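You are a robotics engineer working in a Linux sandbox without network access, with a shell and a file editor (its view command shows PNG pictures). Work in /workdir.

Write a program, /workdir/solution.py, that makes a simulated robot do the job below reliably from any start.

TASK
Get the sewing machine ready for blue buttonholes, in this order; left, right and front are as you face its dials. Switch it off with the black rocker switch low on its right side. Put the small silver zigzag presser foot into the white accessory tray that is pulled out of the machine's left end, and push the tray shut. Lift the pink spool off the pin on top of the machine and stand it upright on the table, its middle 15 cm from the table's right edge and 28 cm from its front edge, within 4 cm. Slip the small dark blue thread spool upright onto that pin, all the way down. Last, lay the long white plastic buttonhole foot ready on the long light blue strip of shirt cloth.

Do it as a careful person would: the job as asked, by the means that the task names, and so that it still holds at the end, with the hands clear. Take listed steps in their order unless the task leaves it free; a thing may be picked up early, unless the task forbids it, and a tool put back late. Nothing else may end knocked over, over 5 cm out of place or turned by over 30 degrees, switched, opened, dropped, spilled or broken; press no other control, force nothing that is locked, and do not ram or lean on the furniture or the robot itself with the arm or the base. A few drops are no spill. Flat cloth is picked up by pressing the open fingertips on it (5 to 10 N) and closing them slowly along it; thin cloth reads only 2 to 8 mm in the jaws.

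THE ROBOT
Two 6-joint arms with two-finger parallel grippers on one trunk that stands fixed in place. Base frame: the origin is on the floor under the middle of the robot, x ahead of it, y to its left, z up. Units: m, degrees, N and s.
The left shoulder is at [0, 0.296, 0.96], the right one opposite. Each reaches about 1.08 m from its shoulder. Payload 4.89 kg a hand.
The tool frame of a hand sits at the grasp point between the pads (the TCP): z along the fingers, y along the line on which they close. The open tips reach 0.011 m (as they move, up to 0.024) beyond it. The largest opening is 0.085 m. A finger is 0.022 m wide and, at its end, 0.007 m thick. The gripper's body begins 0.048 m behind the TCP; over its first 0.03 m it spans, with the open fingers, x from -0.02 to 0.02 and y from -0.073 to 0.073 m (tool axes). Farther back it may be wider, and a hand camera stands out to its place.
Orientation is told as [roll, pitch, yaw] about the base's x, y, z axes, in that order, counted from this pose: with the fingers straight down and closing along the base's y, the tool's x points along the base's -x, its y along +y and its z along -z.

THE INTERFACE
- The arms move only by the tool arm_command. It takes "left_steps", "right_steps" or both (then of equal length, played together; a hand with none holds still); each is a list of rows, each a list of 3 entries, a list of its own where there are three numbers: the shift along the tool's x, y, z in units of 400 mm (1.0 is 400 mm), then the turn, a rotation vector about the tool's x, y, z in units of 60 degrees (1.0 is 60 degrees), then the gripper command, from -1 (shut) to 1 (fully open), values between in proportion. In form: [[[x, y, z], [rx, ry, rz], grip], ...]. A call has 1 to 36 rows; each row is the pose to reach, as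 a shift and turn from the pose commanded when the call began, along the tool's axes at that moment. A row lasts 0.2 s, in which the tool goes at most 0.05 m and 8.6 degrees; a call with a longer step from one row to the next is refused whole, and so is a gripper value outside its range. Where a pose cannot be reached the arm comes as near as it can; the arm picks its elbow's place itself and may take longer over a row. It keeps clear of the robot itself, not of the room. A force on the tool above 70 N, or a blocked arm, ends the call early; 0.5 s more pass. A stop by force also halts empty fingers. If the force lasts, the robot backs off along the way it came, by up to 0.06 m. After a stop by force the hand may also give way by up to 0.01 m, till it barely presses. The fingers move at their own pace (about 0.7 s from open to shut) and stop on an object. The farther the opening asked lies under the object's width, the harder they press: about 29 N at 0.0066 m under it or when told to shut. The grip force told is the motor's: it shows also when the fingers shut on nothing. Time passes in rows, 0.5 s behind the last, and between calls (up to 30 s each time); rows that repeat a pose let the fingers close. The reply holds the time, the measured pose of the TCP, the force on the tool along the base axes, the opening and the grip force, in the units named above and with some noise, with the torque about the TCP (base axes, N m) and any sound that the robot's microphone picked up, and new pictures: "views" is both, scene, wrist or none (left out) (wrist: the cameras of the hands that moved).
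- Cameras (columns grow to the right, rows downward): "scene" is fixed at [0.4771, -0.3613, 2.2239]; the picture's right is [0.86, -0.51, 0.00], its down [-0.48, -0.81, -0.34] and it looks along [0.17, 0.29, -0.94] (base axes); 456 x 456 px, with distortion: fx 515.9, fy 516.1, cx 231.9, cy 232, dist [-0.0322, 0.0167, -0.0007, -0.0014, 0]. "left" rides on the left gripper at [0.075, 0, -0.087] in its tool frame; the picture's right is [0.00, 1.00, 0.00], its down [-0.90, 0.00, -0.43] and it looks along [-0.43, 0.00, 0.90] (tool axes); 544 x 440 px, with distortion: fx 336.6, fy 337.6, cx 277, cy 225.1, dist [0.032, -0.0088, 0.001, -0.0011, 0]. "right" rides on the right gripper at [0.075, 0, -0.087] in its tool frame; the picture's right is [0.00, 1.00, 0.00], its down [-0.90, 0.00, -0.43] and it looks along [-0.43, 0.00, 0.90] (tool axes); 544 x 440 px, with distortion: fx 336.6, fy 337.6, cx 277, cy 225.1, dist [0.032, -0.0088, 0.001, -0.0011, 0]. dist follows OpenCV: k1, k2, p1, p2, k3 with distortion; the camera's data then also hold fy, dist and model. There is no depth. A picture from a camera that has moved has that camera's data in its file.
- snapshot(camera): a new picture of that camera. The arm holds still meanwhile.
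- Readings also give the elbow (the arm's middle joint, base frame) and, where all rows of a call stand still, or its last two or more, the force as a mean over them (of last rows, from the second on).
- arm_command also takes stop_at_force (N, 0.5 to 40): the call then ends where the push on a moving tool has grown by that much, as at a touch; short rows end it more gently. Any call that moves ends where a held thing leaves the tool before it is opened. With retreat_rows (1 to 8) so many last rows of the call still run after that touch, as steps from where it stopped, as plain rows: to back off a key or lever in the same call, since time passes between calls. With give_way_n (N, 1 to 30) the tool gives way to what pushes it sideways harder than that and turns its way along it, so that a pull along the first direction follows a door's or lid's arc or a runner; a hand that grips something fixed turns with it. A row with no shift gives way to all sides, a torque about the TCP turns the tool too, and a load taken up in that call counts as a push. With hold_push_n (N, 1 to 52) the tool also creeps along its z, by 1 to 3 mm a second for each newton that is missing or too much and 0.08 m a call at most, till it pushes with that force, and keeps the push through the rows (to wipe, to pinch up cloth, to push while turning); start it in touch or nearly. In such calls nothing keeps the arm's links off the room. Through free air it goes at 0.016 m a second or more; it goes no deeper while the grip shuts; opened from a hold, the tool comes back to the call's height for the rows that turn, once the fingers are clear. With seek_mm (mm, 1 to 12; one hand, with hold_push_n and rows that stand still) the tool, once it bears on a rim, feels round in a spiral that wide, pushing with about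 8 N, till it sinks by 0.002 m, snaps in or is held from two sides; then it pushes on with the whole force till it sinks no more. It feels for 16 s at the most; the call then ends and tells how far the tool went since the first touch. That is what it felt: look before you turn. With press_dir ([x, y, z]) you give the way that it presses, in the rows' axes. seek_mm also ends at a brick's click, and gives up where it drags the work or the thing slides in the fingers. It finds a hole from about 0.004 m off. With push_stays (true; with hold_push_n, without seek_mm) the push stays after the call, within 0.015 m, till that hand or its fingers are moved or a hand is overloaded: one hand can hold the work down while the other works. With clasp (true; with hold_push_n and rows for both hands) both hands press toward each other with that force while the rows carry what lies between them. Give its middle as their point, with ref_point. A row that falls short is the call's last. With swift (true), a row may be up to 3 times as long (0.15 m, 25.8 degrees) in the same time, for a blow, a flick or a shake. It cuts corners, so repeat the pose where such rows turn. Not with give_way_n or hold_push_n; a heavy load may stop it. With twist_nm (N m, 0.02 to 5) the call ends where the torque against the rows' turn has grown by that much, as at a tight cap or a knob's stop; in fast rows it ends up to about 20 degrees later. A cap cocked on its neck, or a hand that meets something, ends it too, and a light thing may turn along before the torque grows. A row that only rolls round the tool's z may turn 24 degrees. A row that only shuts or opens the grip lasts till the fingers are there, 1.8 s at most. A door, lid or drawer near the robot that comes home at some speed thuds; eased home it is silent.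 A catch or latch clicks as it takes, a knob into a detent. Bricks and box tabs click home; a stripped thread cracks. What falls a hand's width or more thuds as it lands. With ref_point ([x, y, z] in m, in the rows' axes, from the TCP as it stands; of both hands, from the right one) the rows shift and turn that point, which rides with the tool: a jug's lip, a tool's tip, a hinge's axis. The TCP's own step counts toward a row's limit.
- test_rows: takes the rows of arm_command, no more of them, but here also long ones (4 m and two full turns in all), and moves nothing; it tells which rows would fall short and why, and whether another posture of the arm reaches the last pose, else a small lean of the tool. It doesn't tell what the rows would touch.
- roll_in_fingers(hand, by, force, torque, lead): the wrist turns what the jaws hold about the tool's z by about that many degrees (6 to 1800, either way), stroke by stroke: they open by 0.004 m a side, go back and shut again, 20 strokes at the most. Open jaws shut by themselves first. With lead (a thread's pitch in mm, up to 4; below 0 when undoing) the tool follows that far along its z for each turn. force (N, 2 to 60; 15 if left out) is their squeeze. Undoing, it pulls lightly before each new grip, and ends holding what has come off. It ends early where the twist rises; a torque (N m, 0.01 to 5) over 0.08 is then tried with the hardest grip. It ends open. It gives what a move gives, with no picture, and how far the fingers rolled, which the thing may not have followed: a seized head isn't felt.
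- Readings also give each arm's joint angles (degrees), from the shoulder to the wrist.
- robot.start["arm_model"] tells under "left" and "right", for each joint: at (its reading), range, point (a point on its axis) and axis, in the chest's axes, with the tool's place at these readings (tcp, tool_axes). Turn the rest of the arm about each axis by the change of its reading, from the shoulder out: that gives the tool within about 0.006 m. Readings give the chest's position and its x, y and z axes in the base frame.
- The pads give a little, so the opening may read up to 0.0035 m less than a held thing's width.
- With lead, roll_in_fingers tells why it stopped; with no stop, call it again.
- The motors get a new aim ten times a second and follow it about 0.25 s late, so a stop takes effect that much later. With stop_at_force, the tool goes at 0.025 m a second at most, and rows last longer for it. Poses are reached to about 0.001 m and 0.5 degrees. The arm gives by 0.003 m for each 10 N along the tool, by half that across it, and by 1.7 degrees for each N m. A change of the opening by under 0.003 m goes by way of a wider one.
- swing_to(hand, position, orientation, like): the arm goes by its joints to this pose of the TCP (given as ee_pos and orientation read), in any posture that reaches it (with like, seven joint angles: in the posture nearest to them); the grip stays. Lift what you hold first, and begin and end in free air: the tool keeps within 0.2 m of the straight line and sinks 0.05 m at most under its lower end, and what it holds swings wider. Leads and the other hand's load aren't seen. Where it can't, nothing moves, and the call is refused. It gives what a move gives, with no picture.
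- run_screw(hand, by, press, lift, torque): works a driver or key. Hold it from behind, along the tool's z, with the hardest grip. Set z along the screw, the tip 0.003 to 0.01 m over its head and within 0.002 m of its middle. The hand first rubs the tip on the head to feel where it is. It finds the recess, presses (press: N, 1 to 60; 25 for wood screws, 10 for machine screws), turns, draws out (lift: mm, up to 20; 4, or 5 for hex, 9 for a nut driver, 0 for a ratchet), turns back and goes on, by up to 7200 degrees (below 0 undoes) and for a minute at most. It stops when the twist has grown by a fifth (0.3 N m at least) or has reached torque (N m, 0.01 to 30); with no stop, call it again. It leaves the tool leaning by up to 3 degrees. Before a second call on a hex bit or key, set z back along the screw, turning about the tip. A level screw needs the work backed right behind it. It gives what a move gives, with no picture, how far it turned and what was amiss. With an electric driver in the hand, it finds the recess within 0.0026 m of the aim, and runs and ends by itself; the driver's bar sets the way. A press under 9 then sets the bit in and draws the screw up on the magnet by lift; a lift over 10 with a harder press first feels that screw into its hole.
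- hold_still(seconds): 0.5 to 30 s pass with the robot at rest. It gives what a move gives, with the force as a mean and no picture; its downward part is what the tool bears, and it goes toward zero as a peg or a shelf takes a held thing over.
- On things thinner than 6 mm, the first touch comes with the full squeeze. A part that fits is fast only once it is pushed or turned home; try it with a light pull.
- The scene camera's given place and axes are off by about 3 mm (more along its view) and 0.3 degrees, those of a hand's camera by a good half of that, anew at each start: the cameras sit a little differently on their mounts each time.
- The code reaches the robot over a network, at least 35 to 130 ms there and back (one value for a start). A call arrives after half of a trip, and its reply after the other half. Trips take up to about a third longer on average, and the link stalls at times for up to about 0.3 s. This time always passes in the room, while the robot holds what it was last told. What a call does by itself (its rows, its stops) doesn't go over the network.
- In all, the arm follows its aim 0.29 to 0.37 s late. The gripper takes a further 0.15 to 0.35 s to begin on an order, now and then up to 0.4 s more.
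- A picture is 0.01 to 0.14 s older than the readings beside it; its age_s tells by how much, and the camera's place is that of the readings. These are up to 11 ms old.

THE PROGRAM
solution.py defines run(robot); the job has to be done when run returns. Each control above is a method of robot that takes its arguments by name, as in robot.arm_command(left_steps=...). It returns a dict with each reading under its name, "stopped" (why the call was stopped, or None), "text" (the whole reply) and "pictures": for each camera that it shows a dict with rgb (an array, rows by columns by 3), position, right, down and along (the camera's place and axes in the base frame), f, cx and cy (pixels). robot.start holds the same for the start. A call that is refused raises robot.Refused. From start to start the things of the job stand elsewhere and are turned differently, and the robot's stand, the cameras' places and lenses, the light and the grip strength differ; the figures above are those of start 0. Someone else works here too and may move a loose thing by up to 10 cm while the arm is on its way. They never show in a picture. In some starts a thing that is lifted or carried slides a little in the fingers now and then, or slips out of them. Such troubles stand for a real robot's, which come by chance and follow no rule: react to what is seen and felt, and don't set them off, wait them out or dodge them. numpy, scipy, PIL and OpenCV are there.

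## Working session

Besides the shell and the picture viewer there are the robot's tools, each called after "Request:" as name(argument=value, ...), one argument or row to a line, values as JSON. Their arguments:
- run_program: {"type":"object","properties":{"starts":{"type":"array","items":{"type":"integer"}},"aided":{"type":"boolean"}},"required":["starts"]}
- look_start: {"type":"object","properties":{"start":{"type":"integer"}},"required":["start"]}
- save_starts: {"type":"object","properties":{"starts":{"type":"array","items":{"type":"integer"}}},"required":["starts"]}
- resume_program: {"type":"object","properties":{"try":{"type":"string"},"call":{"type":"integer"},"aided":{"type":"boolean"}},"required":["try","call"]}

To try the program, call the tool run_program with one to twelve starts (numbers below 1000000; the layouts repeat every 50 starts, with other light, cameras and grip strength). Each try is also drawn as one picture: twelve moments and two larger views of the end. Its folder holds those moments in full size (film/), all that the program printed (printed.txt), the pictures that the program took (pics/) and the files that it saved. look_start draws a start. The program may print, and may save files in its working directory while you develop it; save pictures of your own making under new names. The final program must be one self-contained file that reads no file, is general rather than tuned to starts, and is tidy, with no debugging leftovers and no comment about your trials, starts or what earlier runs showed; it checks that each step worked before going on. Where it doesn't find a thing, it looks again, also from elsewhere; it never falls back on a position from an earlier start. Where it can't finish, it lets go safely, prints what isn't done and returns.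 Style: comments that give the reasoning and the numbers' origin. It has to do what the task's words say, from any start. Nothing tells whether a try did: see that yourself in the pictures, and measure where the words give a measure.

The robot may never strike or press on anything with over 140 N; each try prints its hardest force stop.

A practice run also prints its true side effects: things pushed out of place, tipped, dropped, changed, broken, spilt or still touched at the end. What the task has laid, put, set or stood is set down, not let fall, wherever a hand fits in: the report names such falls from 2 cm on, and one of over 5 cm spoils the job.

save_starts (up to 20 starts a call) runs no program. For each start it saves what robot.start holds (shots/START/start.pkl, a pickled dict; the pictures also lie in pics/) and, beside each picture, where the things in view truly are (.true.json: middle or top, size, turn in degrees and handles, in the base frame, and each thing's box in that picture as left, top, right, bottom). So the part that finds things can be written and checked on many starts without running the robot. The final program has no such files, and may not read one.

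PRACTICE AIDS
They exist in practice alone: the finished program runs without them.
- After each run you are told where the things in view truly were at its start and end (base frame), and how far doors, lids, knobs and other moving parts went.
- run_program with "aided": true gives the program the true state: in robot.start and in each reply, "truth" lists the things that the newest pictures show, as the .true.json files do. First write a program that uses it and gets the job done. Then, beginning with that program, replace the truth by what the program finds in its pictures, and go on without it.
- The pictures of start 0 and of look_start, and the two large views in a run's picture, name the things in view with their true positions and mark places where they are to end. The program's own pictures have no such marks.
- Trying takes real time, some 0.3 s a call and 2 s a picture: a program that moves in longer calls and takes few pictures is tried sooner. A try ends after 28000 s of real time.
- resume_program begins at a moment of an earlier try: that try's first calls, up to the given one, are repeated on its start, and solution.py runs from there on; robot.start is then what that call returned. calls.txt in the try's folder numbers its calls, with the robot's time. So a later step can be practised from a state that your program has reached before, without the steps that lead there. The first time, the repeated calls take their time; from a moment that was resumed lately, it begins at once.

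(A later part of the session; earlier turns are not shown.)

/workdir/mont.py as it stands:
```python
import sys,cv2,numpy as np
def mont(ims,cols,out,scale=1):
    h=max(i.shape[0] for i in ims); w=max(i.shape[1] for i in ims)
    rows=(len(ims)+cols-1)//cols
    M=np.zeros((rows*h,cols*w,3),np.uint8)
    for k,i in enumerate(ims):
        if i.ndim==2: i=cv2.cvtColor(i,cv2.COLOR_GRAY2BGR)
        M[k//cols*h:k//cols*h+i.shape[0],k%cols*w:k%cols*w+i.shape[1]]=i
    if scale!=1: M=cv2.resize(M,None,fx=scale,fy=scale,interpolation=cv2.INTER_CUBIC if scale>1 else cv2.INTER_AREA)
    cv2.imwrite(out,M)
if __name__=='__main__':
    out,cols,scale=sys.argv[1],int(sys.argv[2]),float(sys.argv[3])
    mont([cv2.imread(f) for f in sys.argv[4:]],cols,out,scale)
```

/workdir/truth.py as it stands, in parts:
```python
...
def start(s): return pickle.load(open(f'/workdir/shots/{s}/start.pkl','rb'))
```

View /workdir/v/a.png

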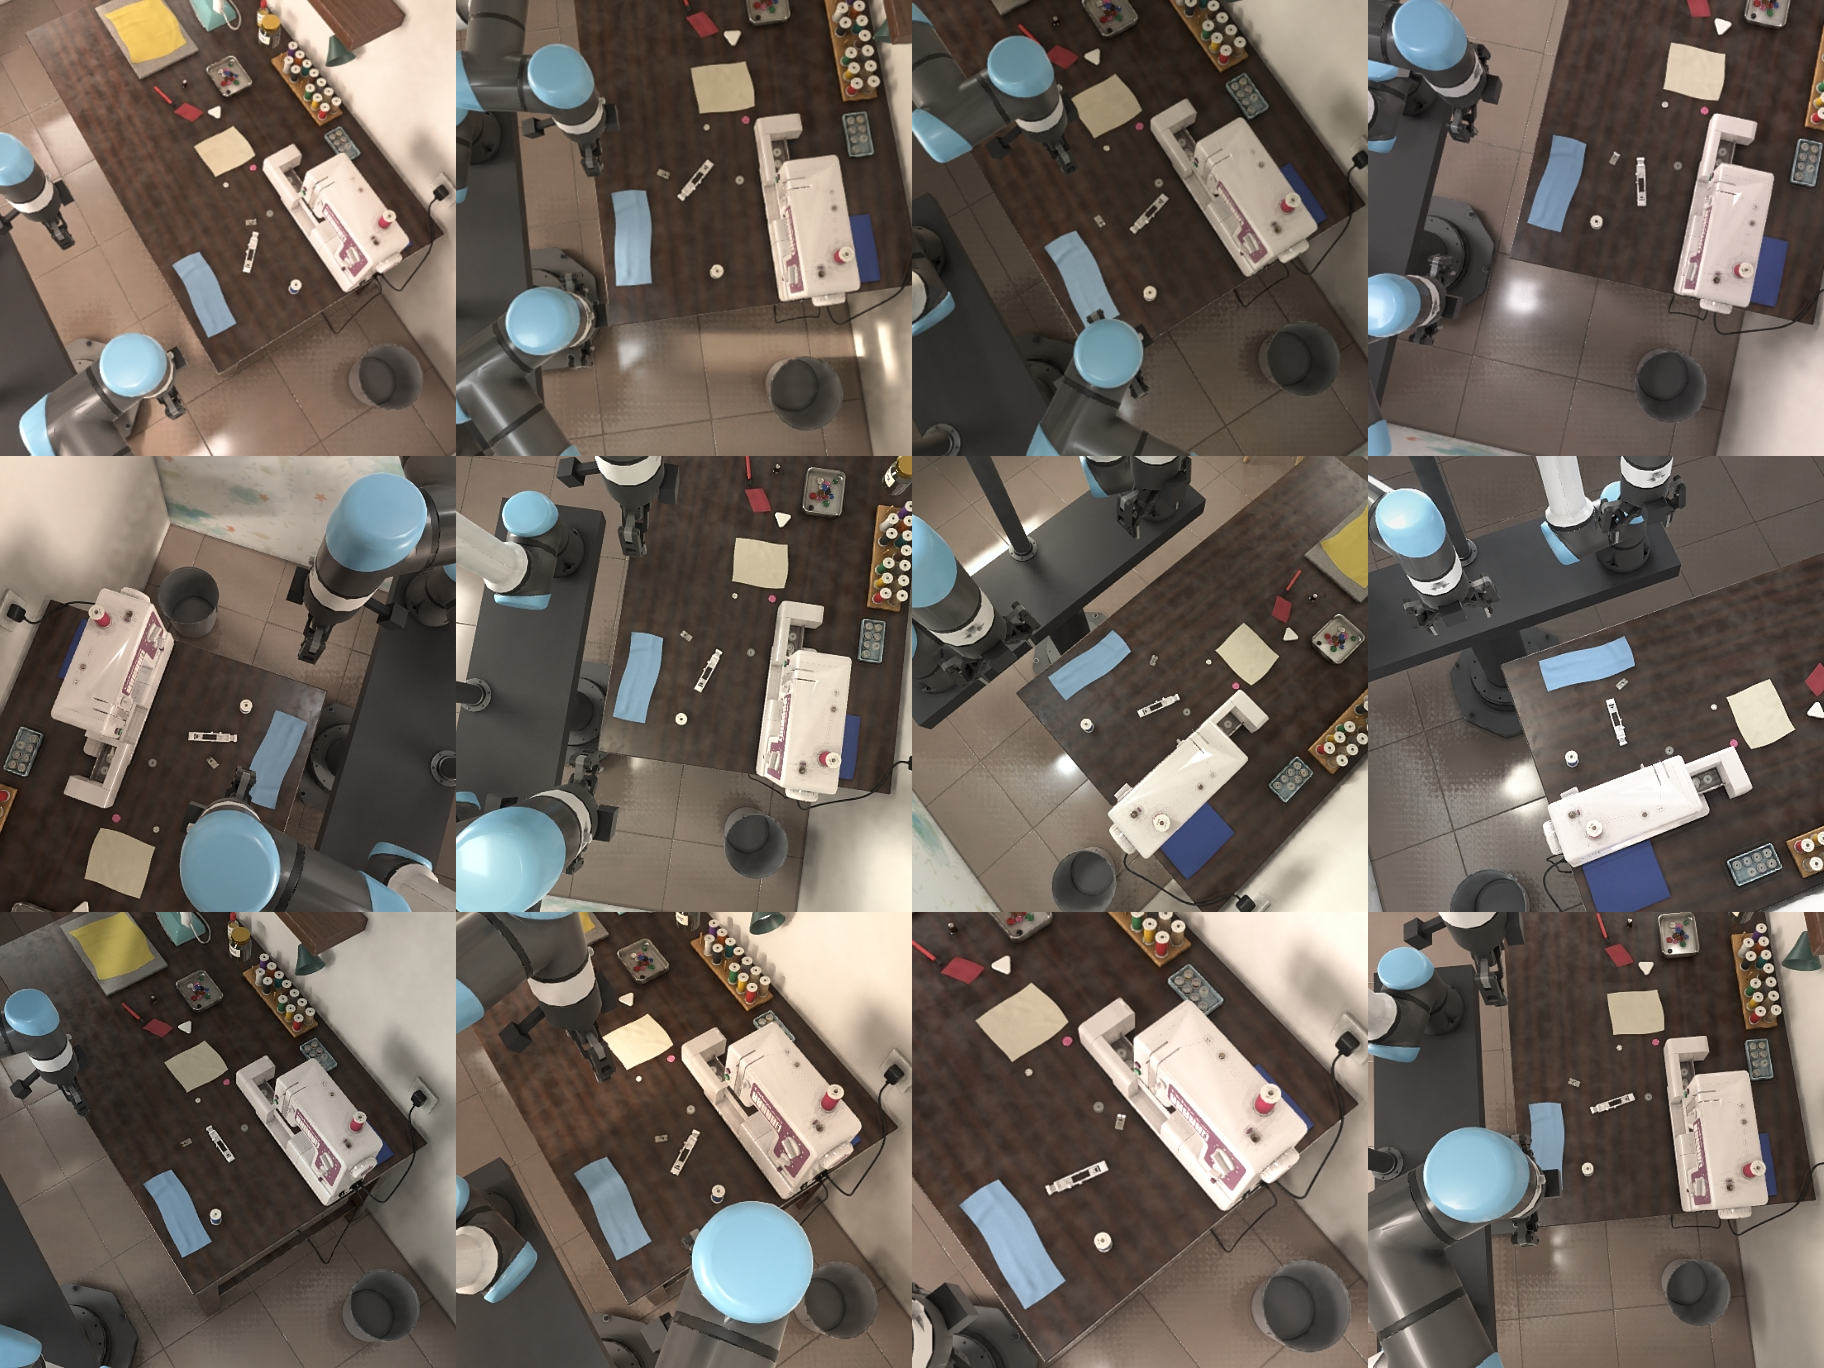

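View /workdir/v/b.png

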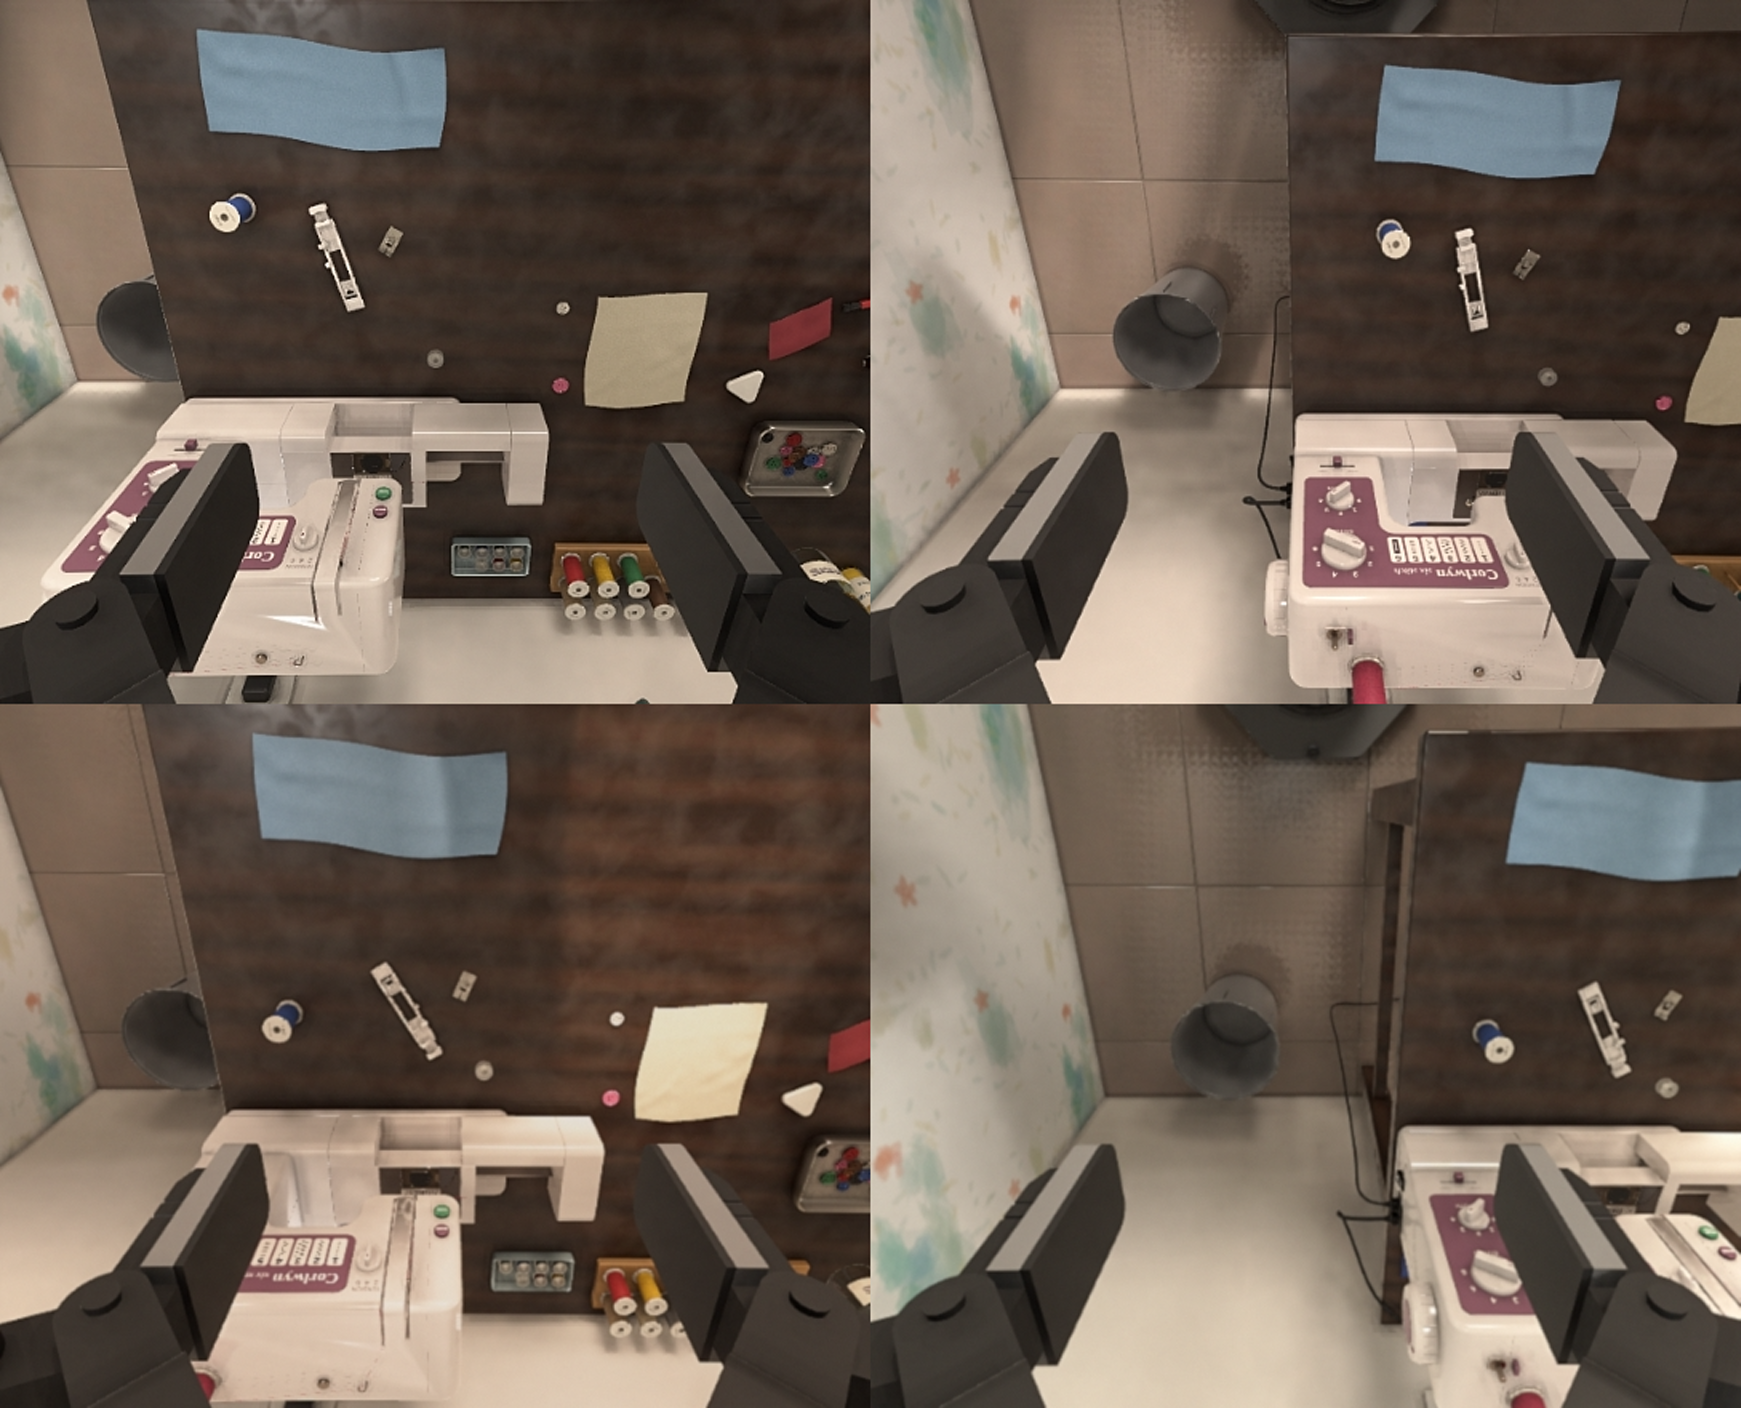

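```bash
cd /workdir; cat > kin.py <<'E'
import numpy as np
from scipy.spatial.transform import Rotation as Rot
R0=np.diag([-1.,1.,-1.])
def rpy2R(o): return Rot.from_euler('xyz',o,degrees=True).as_matrix()@R0
def R2rpy(R): return Rot.from_matrix(R@R0).as_euler('xyz',degrees=True)
class Arm:
    def __init__(s,start,hand):
        m=start['arm_model'][hand]
        k=[0,1,3,4,5,6]
        C=np.array(start['chest axes']).T; c=np.array(start['chest position'])
        s.at=np.array(m['at'])[k]; s.rng=np.array(m['range'])[k]
        s.pt=np.array(m['point'])[k]@C.T+c; s.ax=np.array(m['axis'])[k]@C.T
        s.ax/=np.linalg.norm(s.ax,axis=1)[:,None]
        s.p0=C@np.array(m['tcp'])+c; s.R0=C@np.array(m['tool_axes']).T
    def fk(s,q):
        R=np.eye(3); t=np.zeros(3); P=[];A=[]
        for i in range(6):
            P.append(R@s.pt[i]+t); A.append(R@s.ax[i])
            r=Rot.from_rotvec(s.ax[i]*np.radians(q[i]-s.at[i])).as_matrix()
            t=R@(s.pt[i]-r@s.pt[i])+t; R=R@r
        return R@s.p0+t,R@s.R0,np.array(P),np.array(A)
    def ik(s,p,R,q0,n=60):
        q=np.array(q0,float)
        for _ in range(n):
            pp,RR,P,A=s.fk(q)
            e=np.r_[p-pp,0.3*Rot.from_matrix(R@RR.T).as_rotvec()]
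            if np.linalg.norm(e)<1e-4: return q,True
            J=np.vstack([np.cross(A,pp-P).T,0.3*A.T])
            d=np.degrees(J.T@np.linalg.solve(J@J.T+1e-4*np.eye(6),e))
            d*=min(1,20/np.abs(d).max())
            q=np.clip(q+d,s.rng[:,0],s.rng[:,1])
        return q,False
E
cat > solution.py <<'E'
import numpy as np, pickle
from scipy.spatial.transform import Rotation as Rot
R0=np.diag([-1.,1.,-1.])
def rpy2R(o): return Rot.from_euler('xyz',o,degrees=True).as_matrix()@R0
def R2rpy(R): return Rot.from_matrix(R@R0).as_euler('xyz',degrees=True)
def tool(tilt,az,roll=0):
    return Rot.from_euler('z',az,degrees=True).as_matrix()@Rot.from_euler('y',-tilt,degrees=True).as_matrix()@R0@Rot.from_euler('z',roll,degrees=True).as_matrix()
class H:
    def __init__(s,robot,hand):
        s.r=robot;s.h=hand;s.last=robot.start
        s.p,s.R=s.meas(); s.g=1
    def meas(s): return np.array(s.last[s.h+'_ee_pos']),rpy2R(s.last[s.h+'_orientation'])
    def move(s,p,R=None,g=None,v=0.04,**k):
        p=np.array(p,float); R=s.R if R is None else R; g=s.g if g is None else g
        d=s.R.T@(p-s.p); w=Rot.from_matrix(s.R.T@R).as_rotvec(degrees=True)
        n=int(max(1,np.ceil(np.linalg.norm(d)/v),np.ceil(np.linalg.norm(w)/8)))
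        rows=[[(d*i/n/0.4).tolist(),(w*i/n/60).tolist(),g] for i in range(1,n+1)]
        s.last=s.r.arm_command(**{s.h+'_steps':rows},**k)
        s.p,s.R,s.g=p,R,g
        mp,mR=s.meas()
        print(s.h,'t',s.last['time_s'],'err',np.round((mp-p)*1000,1),np.round(Rot.from_matrix(mR@R.T).as_rotvec(degrees=True),2),s.last[s.h+'_joint angles'],s.last['stopped'],s.last[s.h+'_contact_force'])
        if s.last['stopped']: s.p,s.R=mp,mR
        return s.last
def run(robot):
    T={t['name']:t for t in robot.start['truth']['things']} if isinstance(robot.start['truth'],dict) else {t['name']:t for t in robot.start['truth']}
    P=np.array(T['spool pin']['top']);P[2]=0
    L=H(robot,'left');R=H(robot,'right')
    log=[]
    def shot(h):
        r=robot.snapshot(camera=h.h); log.append(r); print(r['text'] if len(log)==1 else '')
    # tray
    L.move(P+[-0.10,0.33,1.15],tool(0,0)); shot(L)
    L.move(P+[-0.04,0.34,1.0],tool(0,0)); shot(L)
    L.move(P+[-0.04,0.34,0.95],tool(0,-90)); shot(L)
    L.move(P+[-0.04,0.34,0.90],tool(0,-90)); shot(L)
    L.move(P+[-0.02,0.36,0.95],tool(-20,0)); shot(L)
    L.move(P+[-0.06,0.42,0.90],tool(30,-80)); shot(L)
    L.move(P+[-0.2,0.42,1.0],tool(0,0));
    L.move(P+[-0.25,0.2,0.88],tool(0,0)); shot(L)
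    L.move(P+[-0.29,0.2,0.81],tool(0,0)); shot(L)
    L.move(P+[-0.35,0.45,1.2],tool(0,0));
    # spool
    R.move(P+[-0.08,0,1.25],tool(0,0)); shot(R)
    R.move(P+[0.0,0,1.17],tool(0,0)); shot(R)
    R.move(P+[-0.06,0,1.14],tool(45,0)); shot(R)
    R.move(P+[-0.2,-0.1,1.2],tool(20,0)); shot(R)
    R.move(P+[-0.2,-0.25,1.1],tool(20,45)); shot(R)
    R.move(P+[-0.08,-0.22,0.9],tool(30,75)); shot(R)
    R.move(P+[-0.06,-0.14,0.84],tool(45,75)); shot(R)
    pickle.dump(log,open('log.pkl','wb'))
E
python3 - <<'E'
import sys; sys.path.insert(0,'/workdir')
from kin import *; from truth import *
from solution import tool
d=start(6); P=np.array([0.77,-0.026,0])
for hand,ps in [('left',[([-0.10,0.33,1.15],(0,0)),([-0.04,0.34,1.0],(0,0)),([-0.04,0.34,0.95],(0,-90)),([-0.02,0.36,0.95],(-20,0)),([-0.06,0.42,0.90],(30,-80)),([-0.29,0.2,0.81],(0,0))]),('right',[([-0.08,0,1.25],(0,0)),([0,0,1.17],(0,0)),([-0.06,0,1.14],(45,0)),([-0.2,-0.1,1.2],(20,0)),([-0.2,-0.25,1.1],(20,45)),([-0.08,-0.22,0.9],(30,75)),([-0.06,-0.14,0.84],(45,75))])]:
    a=Arm(d,hand);q=a.at
    for p,o in ps:
        q,ok=a.ik(P+p,tool(*o),q); print(hand,ok,q.round(0),(a.fk(q)[2][3:]-P).round(2).tolist())
E
```

```text
left True [-2. 16. 71. 87. 90. -2.] [[-0.2, 0.45, 1.39], [-0.2, 0.33, 1.39], [-0.1, 0.33, 1.29]]
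left True [ -2.  26.  79. 105.  90.  -2.] [[-0.15, 0.46, 1.24], [-0.14, 0.34, 1.24], [-0.04, 0.34, 1.14]]
left True [ -2.  28.  83. 111.  90. -92.] [[-0.15, 0.46, 1.19], [-0.14, 0.34, 1.19], [-0.04, 0.34, 1.09]]
left True [-4. 42. 57. 79. 91. -3.] [[-0.04, 0.48, 1.21], [-0.03, 0.35, 1.21], [0.03, 0.36, 1.08]]
left True [ -21.   27.   96.  118.   61. -102.] [[-0.22, 0.62, 1.12], [-0.17, 0.5, 1.12], [-0.07, 0.49, 1.02]]
left True [ 14.  18. 125. 143.  90.  14.] [[-0.36, 0.35, 1.05], [-0.39, 0.22, 1.05], [-0.29, 0.2, 0.95]]
right False [22. 54.  2. 44. 90. 22.] [[-0.09, -0.14, 1.42], [-0.13, -0.02, 1.42], [-0.06, 0.01, 1.31]]
right False [19. 65.  2. 46. 90. 19.] [[-0.01, -0.14, 1.29], [-0.05, -0.02, 1.29], [0.0, 0.0, 1.16]]
right True [ 27.  21.  85. 148. 109.  20.] [[-0.24, -0.15, 1.24], [-0.3, -0.03, 1.24], [-0.16, 0.0, 1.24]]
right True [ 20.   2.  87. 107.  97.  18.] [[-0.33, -0.25, 1.39], [-0.37, -0.13, 1.39], [-0.25, -0.1, 1.33]]
right True [ -6.  -6. 107. 114.  75. -49.] [[-0.37, -0.42, 1.31], [-0.36, -0.3, 1.31], [-0.23, -0.28, 1.23]]
right True [ -7.  25. 103. 133.  60. -81.] [[-0.23, -0.45, 1.1], [-0.21, -0.32, 1.1], [-0.1, -0.29, 1.02]]
right True [ -4.  37. 105. 152.  46. -75.] [[-0.21, -0.42, 0.99], [-0.2, -0.3, 0.99], [-0.09, -0.24, 0.94]]
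```

```bash
cd /workdir; sed -i 's/R.move(P+\[-0.08,0,1.25\],tool(0,0))/R.move(P+[-0.1,0,1.22],tool(15,0))/; s/R.move(P+\[0.0,0,1.17\],tool(0,0))/R.move(P+[-0.01,0,1.15],tool(20,0))/' solution.py
```

```text
(no output)
```

Request:
run_program(
  starts=[6],
  aided=true,
)

```text
start 6: the program ran to its end; ended at 37 s after 32 calls; force stops 0; side effects: none; picture: runs/005_start6/film.png
truly, at the start (base frame, m): power switch middle [0.724, -0.099, 0.818], turned to 12.0 degrees (shut -12.0, open 12.0); zigzag presser foot middle [0.48, 0.175, 0.763], turned 61.0 degrees; accessory tray top [0.729, 0.262, 0.782], turned -90.0 degrees; accessory tray middle [0.721, 0.304, 0.812], slid to 0.1 (shut 0.0, open 0.1); thread spool middle [0.77, -0.026, 1.081], turned -59.0 degrees; table right end top [0.585, 0.09, 0.76], turned -90.0 degrees; thread spool middle [0.444, 0.013, 0.787], turned 25.0 degrees; spool pin top [0.77, -0.026, 1.054], turned -90.0 degrees; white buttonhole foot middle [0.51, 0.114, 0.764], turned 106.0 degrees; shirt placket strip middle [0.332, 0.115, 0.761]; thread tension dial middle [0.684, 0.113, 1.008], turned to -0.0 degrees (shut -50.0, open 50.0); winder spindle middle [0.726, -0.056, 1.06], turned to -0.0 degrees (shut 0.0, open 360.0); bobbin winder middle [0.726, -0.049, 1.056], slid to 0.0 (shut 0.0, open 0.01); stitch dial middle [0.681, -0.046, 1.0], turned to -60.0 degrees (shut -100.0, open 100.0); reverse key middle [0.687, 0.175, 0.972], slid to -0.0 (shut 0.0, open 0.003); start and stop key middle [0.687, 0.175, 0.946], slid to -0.0 (shut 0.0, open 0.003)
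truly, at the end (base frame, m): power switch middle [0.724, -0.099, 0.818], turned to 12.0 degrees (shut -12.0, open 12.0); zigzag presser foot middle [0.48, 0.175, 0.763], turned 61.0 degrees; accessory tray top [0.729, 0.262, 0.782], turned -90.0 degrees; accessory tray middle [0.721, 0.304, 0.812], slid to 0.1 (shut 0.0, open 0.1); thread spool middle [0.77, -0.026, 1.081], turned -59.0 degrees; table right end top [0.585, 0.09, 0.76], turned -90.0 degrees; thread spool middle [0.444, 0.013, 0.787], turned 25.0 degrees; spool pin top [0.77, -0.026, 1.054], turned -90.0 degrees; white buttonhole foot middle [0.51, 0.114, 0.764], turned 106.0 degrees; shirt placket strip middle [0.332, 0.115, 0.761]; pedal lead connector middle [0.766, -0.108, 0.812], turned -90.0 degrees; mains lead connector middle [0.784, -0.108, 0.818], turned -90.0 degrees; speed slider middle [0.683, -0.046, 0.867], slid to 0.0 (shut -0.015, open 0.015); stitch length dial middle [0.681, -0.046, 0.928], turned to 45.0 degrees (shut -90.0, open 90.0); hand wheel middle [0.747, -0.109, 0.998], turned to 0.0 degrees (shut 0.0, open 360.0); stitch dial middle [0.681, -0.046, 1.0], turned to -60.0 degrees (shut -100.0, open 100.0)
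truly, parts that move: power switch turns from -12 (shut) to 12 (open) degrees: 12 at the start, 12 to 12 on the way, 12 at the end; accessory tray slides from 0 (shut) to 100 (open) mm: 100 at the start, 100 to 100 on the way, 100 at the end; thread tension dial turns from -50 (shut) to 50 (open) degrees: -0 at the start, -0 to -0 on the way, -0 at the end; winder spindle turns from 0 (shut) to 360 (open) degrees: -0 at the start, -0 to -0 on the way, -0 at the end; bobbin winder slides from 0 (shut) to 10 (open) mm: 0 at the start, 0 to 0 on the way, 0 at the end; stitch dial turns from -100 (shut) to 100 (open) degrees: -60 at the start, -60 to -60 on the way, -60 at the end; reverse key slides from 0 (shut) to 3 (open) mm: -0 at the start, -0 to -0 on the way, -0 at the end; start and stop key slides from 0 (shut) to 3 (open) mm: -0 at the start, -0 to -0 on the way, -0 at the end
left t 2.3 err [ 1.4 -0.2  0.1] [0.  0.1 0. ] [-1.7, 16.0, 0.0, 70.6, 86.4, 90.0, -1.7] None [1.2, -0.5, 0.3]
taken
left t 4.1 err [-0.3 -0.6  0.2] [0.  0.1 0. ] [-2.4, 26.0, 0.0, 78.8, 104.7, 90.0, -2.4] None [0.2, -0.6, 0.0]

left t 7.3 err [ 0.3  0.  -0.7] [ 0.1  0.2 -0.1] [-2.4, 28.2, 0.0, 83.2, 111.2, 90.1, -92.5] None [-0.5, -0.2, -0.8]

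left t 8.5 err [-0.4 -0.2 -0.3] [ 0.1  0.  -0. ] [-2.3, 30.9, 0.0, 86.9, 117.8, 90.1, -92.3] None [0.6, -0.2, -0.1]

left t 11.7 err [ 0.2 -0.4 -0.2] [0.09 0.   0.07] [-3.5, 42.1, 0.0, 57.2, 79.4, 91.3, -3.2] None [0.3, -0.2, -0.9]

left t 14.9 err [-0.2 -0.2 -0.6] [-0.07 -0.19  0.  ] [-20.6, 27.4, 0.0, 96.4, 117.8, 60.4, -102.3] None [-0.4, 0.2, -0.1]

left t 17.9 err [-0.8  0.1 -0.8] [-0.2  0.   0. ] [-12.4, 3.6, 0.0, 107.7, 111.3, 89.9, -12.4] None [-0.1, 0.2, 0.1]
left t 20.0 err [ 0.4 -0.5 -0.7] [0.  0.1 0. ] [13.3, 14.1, 0.0, 115.6, 129.7, 90.0, 13.3] None [-0.3, -0.7, -0.6]

left t 21.4 err [ 0.3  0.3 -0.2] [-0.1  0.  -0.1] [14.3, 18.0, 0.0, 124.9, 142.9, 89.9, 14.2] None [0.3, 0.2, -0.6]

left t 24.6 err [-0.1 -1.  -0.4] [-0.2 -0.1 -0.1] [-22.5, -20.6, 0.0, 98.3, 77.7, 89.7, -22.6] None [0.1, -0.2, 0.4]
right t 26.9 err [-0.3  0.6 -0.7] [ 0.1   0.1  -0.07] [24.3, 25.3, 0.0, 52.2, 91.1, 96.0, 23.7] None [-0.1, 0.0, 0.1]

right t 28.4 err [-0.9 -0.1  0.1] [0.09 0.1  0.03] [22.0, 33.3, 0.0, 52.2, 104.1, 97.3, 20.8] None [1.1, 0.0, -0.5]

right t 29.9 err [0.3 0.1 0.8] [-0.   0.   0.2] [26.9, 21.4, 0.0, 85.1, 148.2, 108.5, 19.6] None [0.2, 0.0, 0.1]

right t 31.7 err [-0.7  0.1  0.9] [ 0.19 -0.2   0.17] [19.5, 1.7, 0.0, 86.8, 107.7, 96.4, 18.3] None [-0.3, -0.7, 0.6]

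right t 33.7 err [-0.7 -0.3  0.5] [ 0.34 -0.08 -0.03] [-6.4, -5.9, 0.0, 107.3, 114.3, 74.2, -49.6] None [-0.4, -0.2, 0.1]

right t 35.7 err [-1.   0.7 -0.1] [-0.1   0.03  0.2 ] [-7.3, 24.9, 0.0, 103.5, 132.6, 60.4, -81.4] None [-0.6, -0.1, -0.4]

right t 37.1 err [ 0.2 -0.4  1.1] [-0.  -0.   0.2] [-4.4, 36.8, 0.0, 104.5, 151.5, 45.9, -75.5] None [-0.5, 0.0, 0.1]
```

```bash
cd /workdir; ls runs/005_start6 runs/005_start6/pics; cat runs/005_start6/calls.txt | head -5; f=(runs/005_start6/pics/*_left.png); python3 mont.py v/a.png 3 1.2 ${f[@]:0:6}; 
```

```text
runs/005_start6:
calls.txt
film
film.png
log.pkl
pics
printed.txt
solution.py

runs/005_start6/pics:
000_left.json
000_left.png
000_right.json
000_right.png
000_scene.json
000_scene.png
002_left.json
002_left.png
004_left.json
004_left.png
007_left.json
007_left.png
009_left.json
009_left.png
011_left.json
011_left.png
014_left.json
014_left.png
018_left.json
018_left.png
020_left.json
020_left.png
024_right.json
024_right.png
026_right.json
026_right.png
028_right.json
028_right.png
030_right.json
030_right.png
033_right.json
033_right.png
035_right.json
035_right.png
037_right.json
037_right.png
1 2.3 s arm_command
2 2.4 s snapshot
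3 4.1 s arm_command
4 4.2 s snapshot
5 7.3 s arm_command
```

View /workdir/v/a.png

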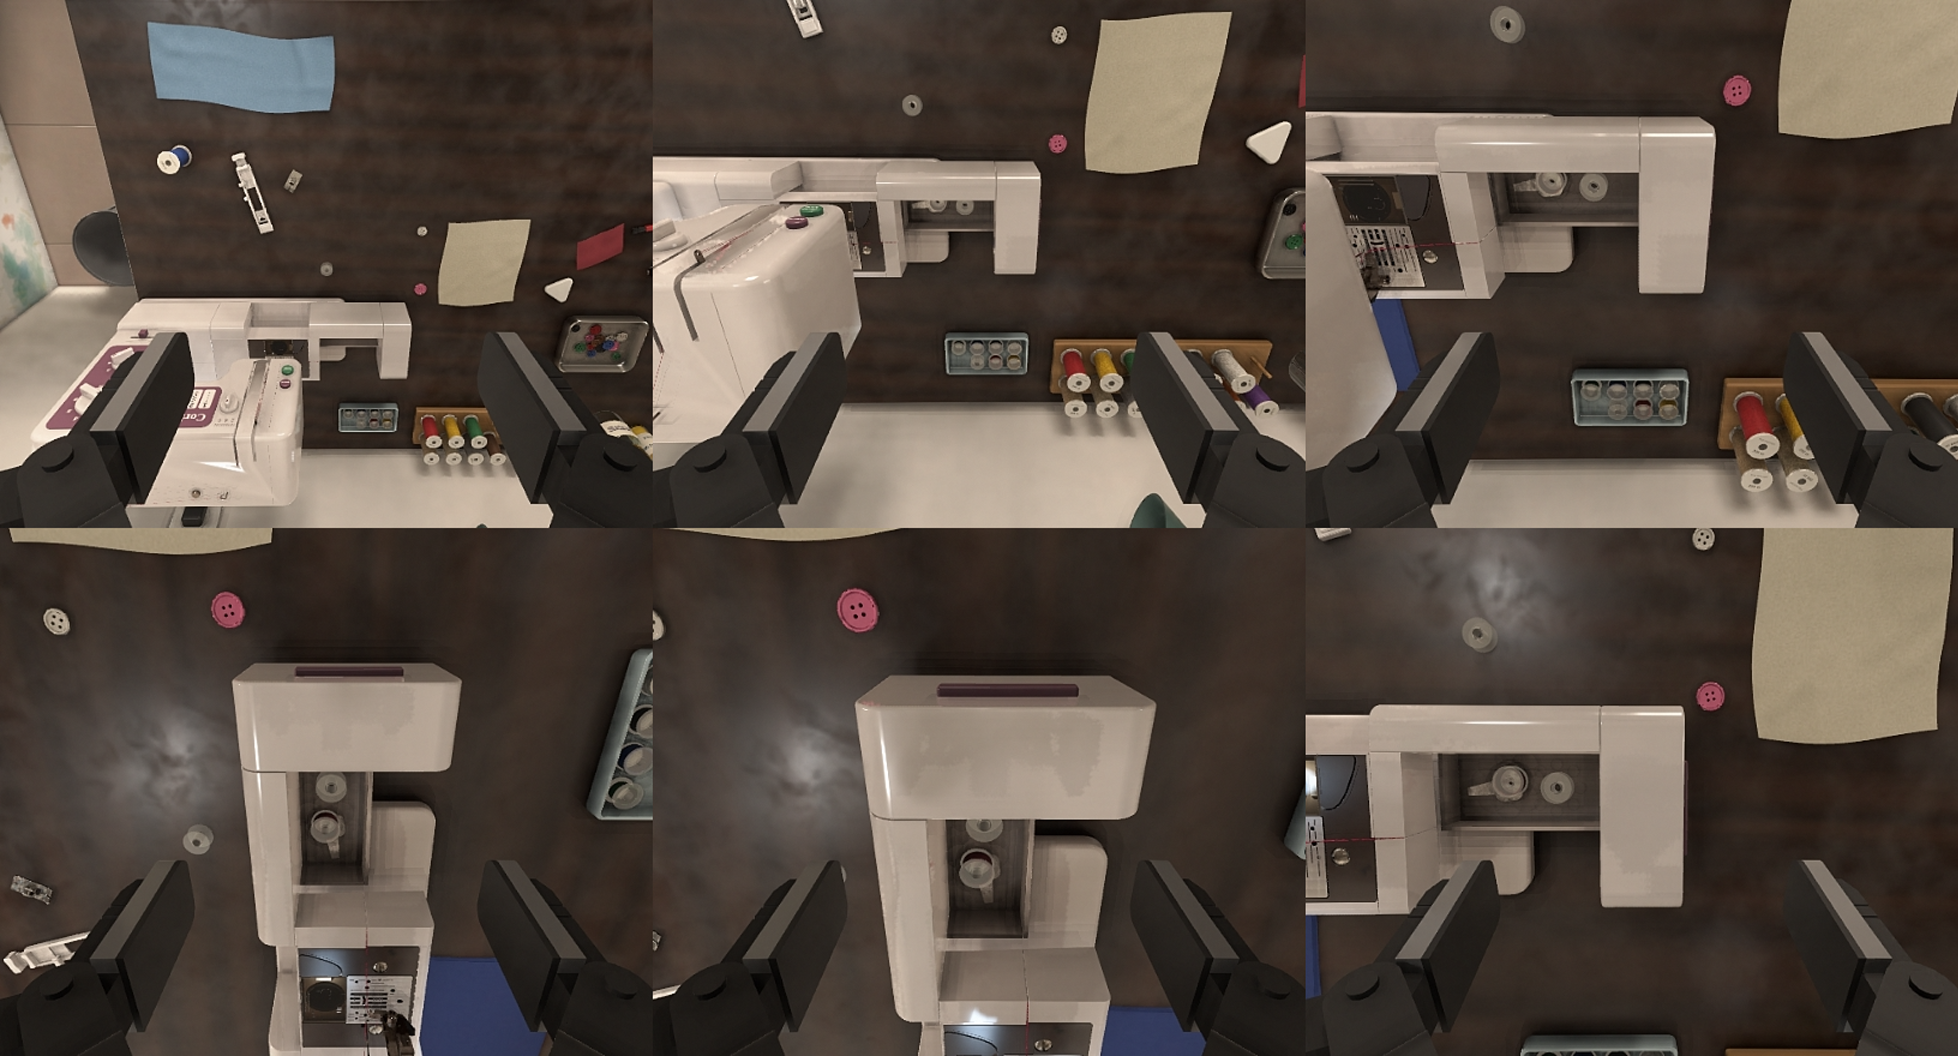

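```bash
cd /workdir; p=runs/005_start6/pics; python3 mont.py v/a.png 3 1.2 $p/014_left.png $p/018_left.png $p/020_left.png $p/024_right.png $p/026_right.png $p/028_right.png;  python3 mont.py v/b.png 2 1.6 $p/030_right.png $p/033_right.png $p/035_right.png $p/037_right.png
```

```text
(no output)
```

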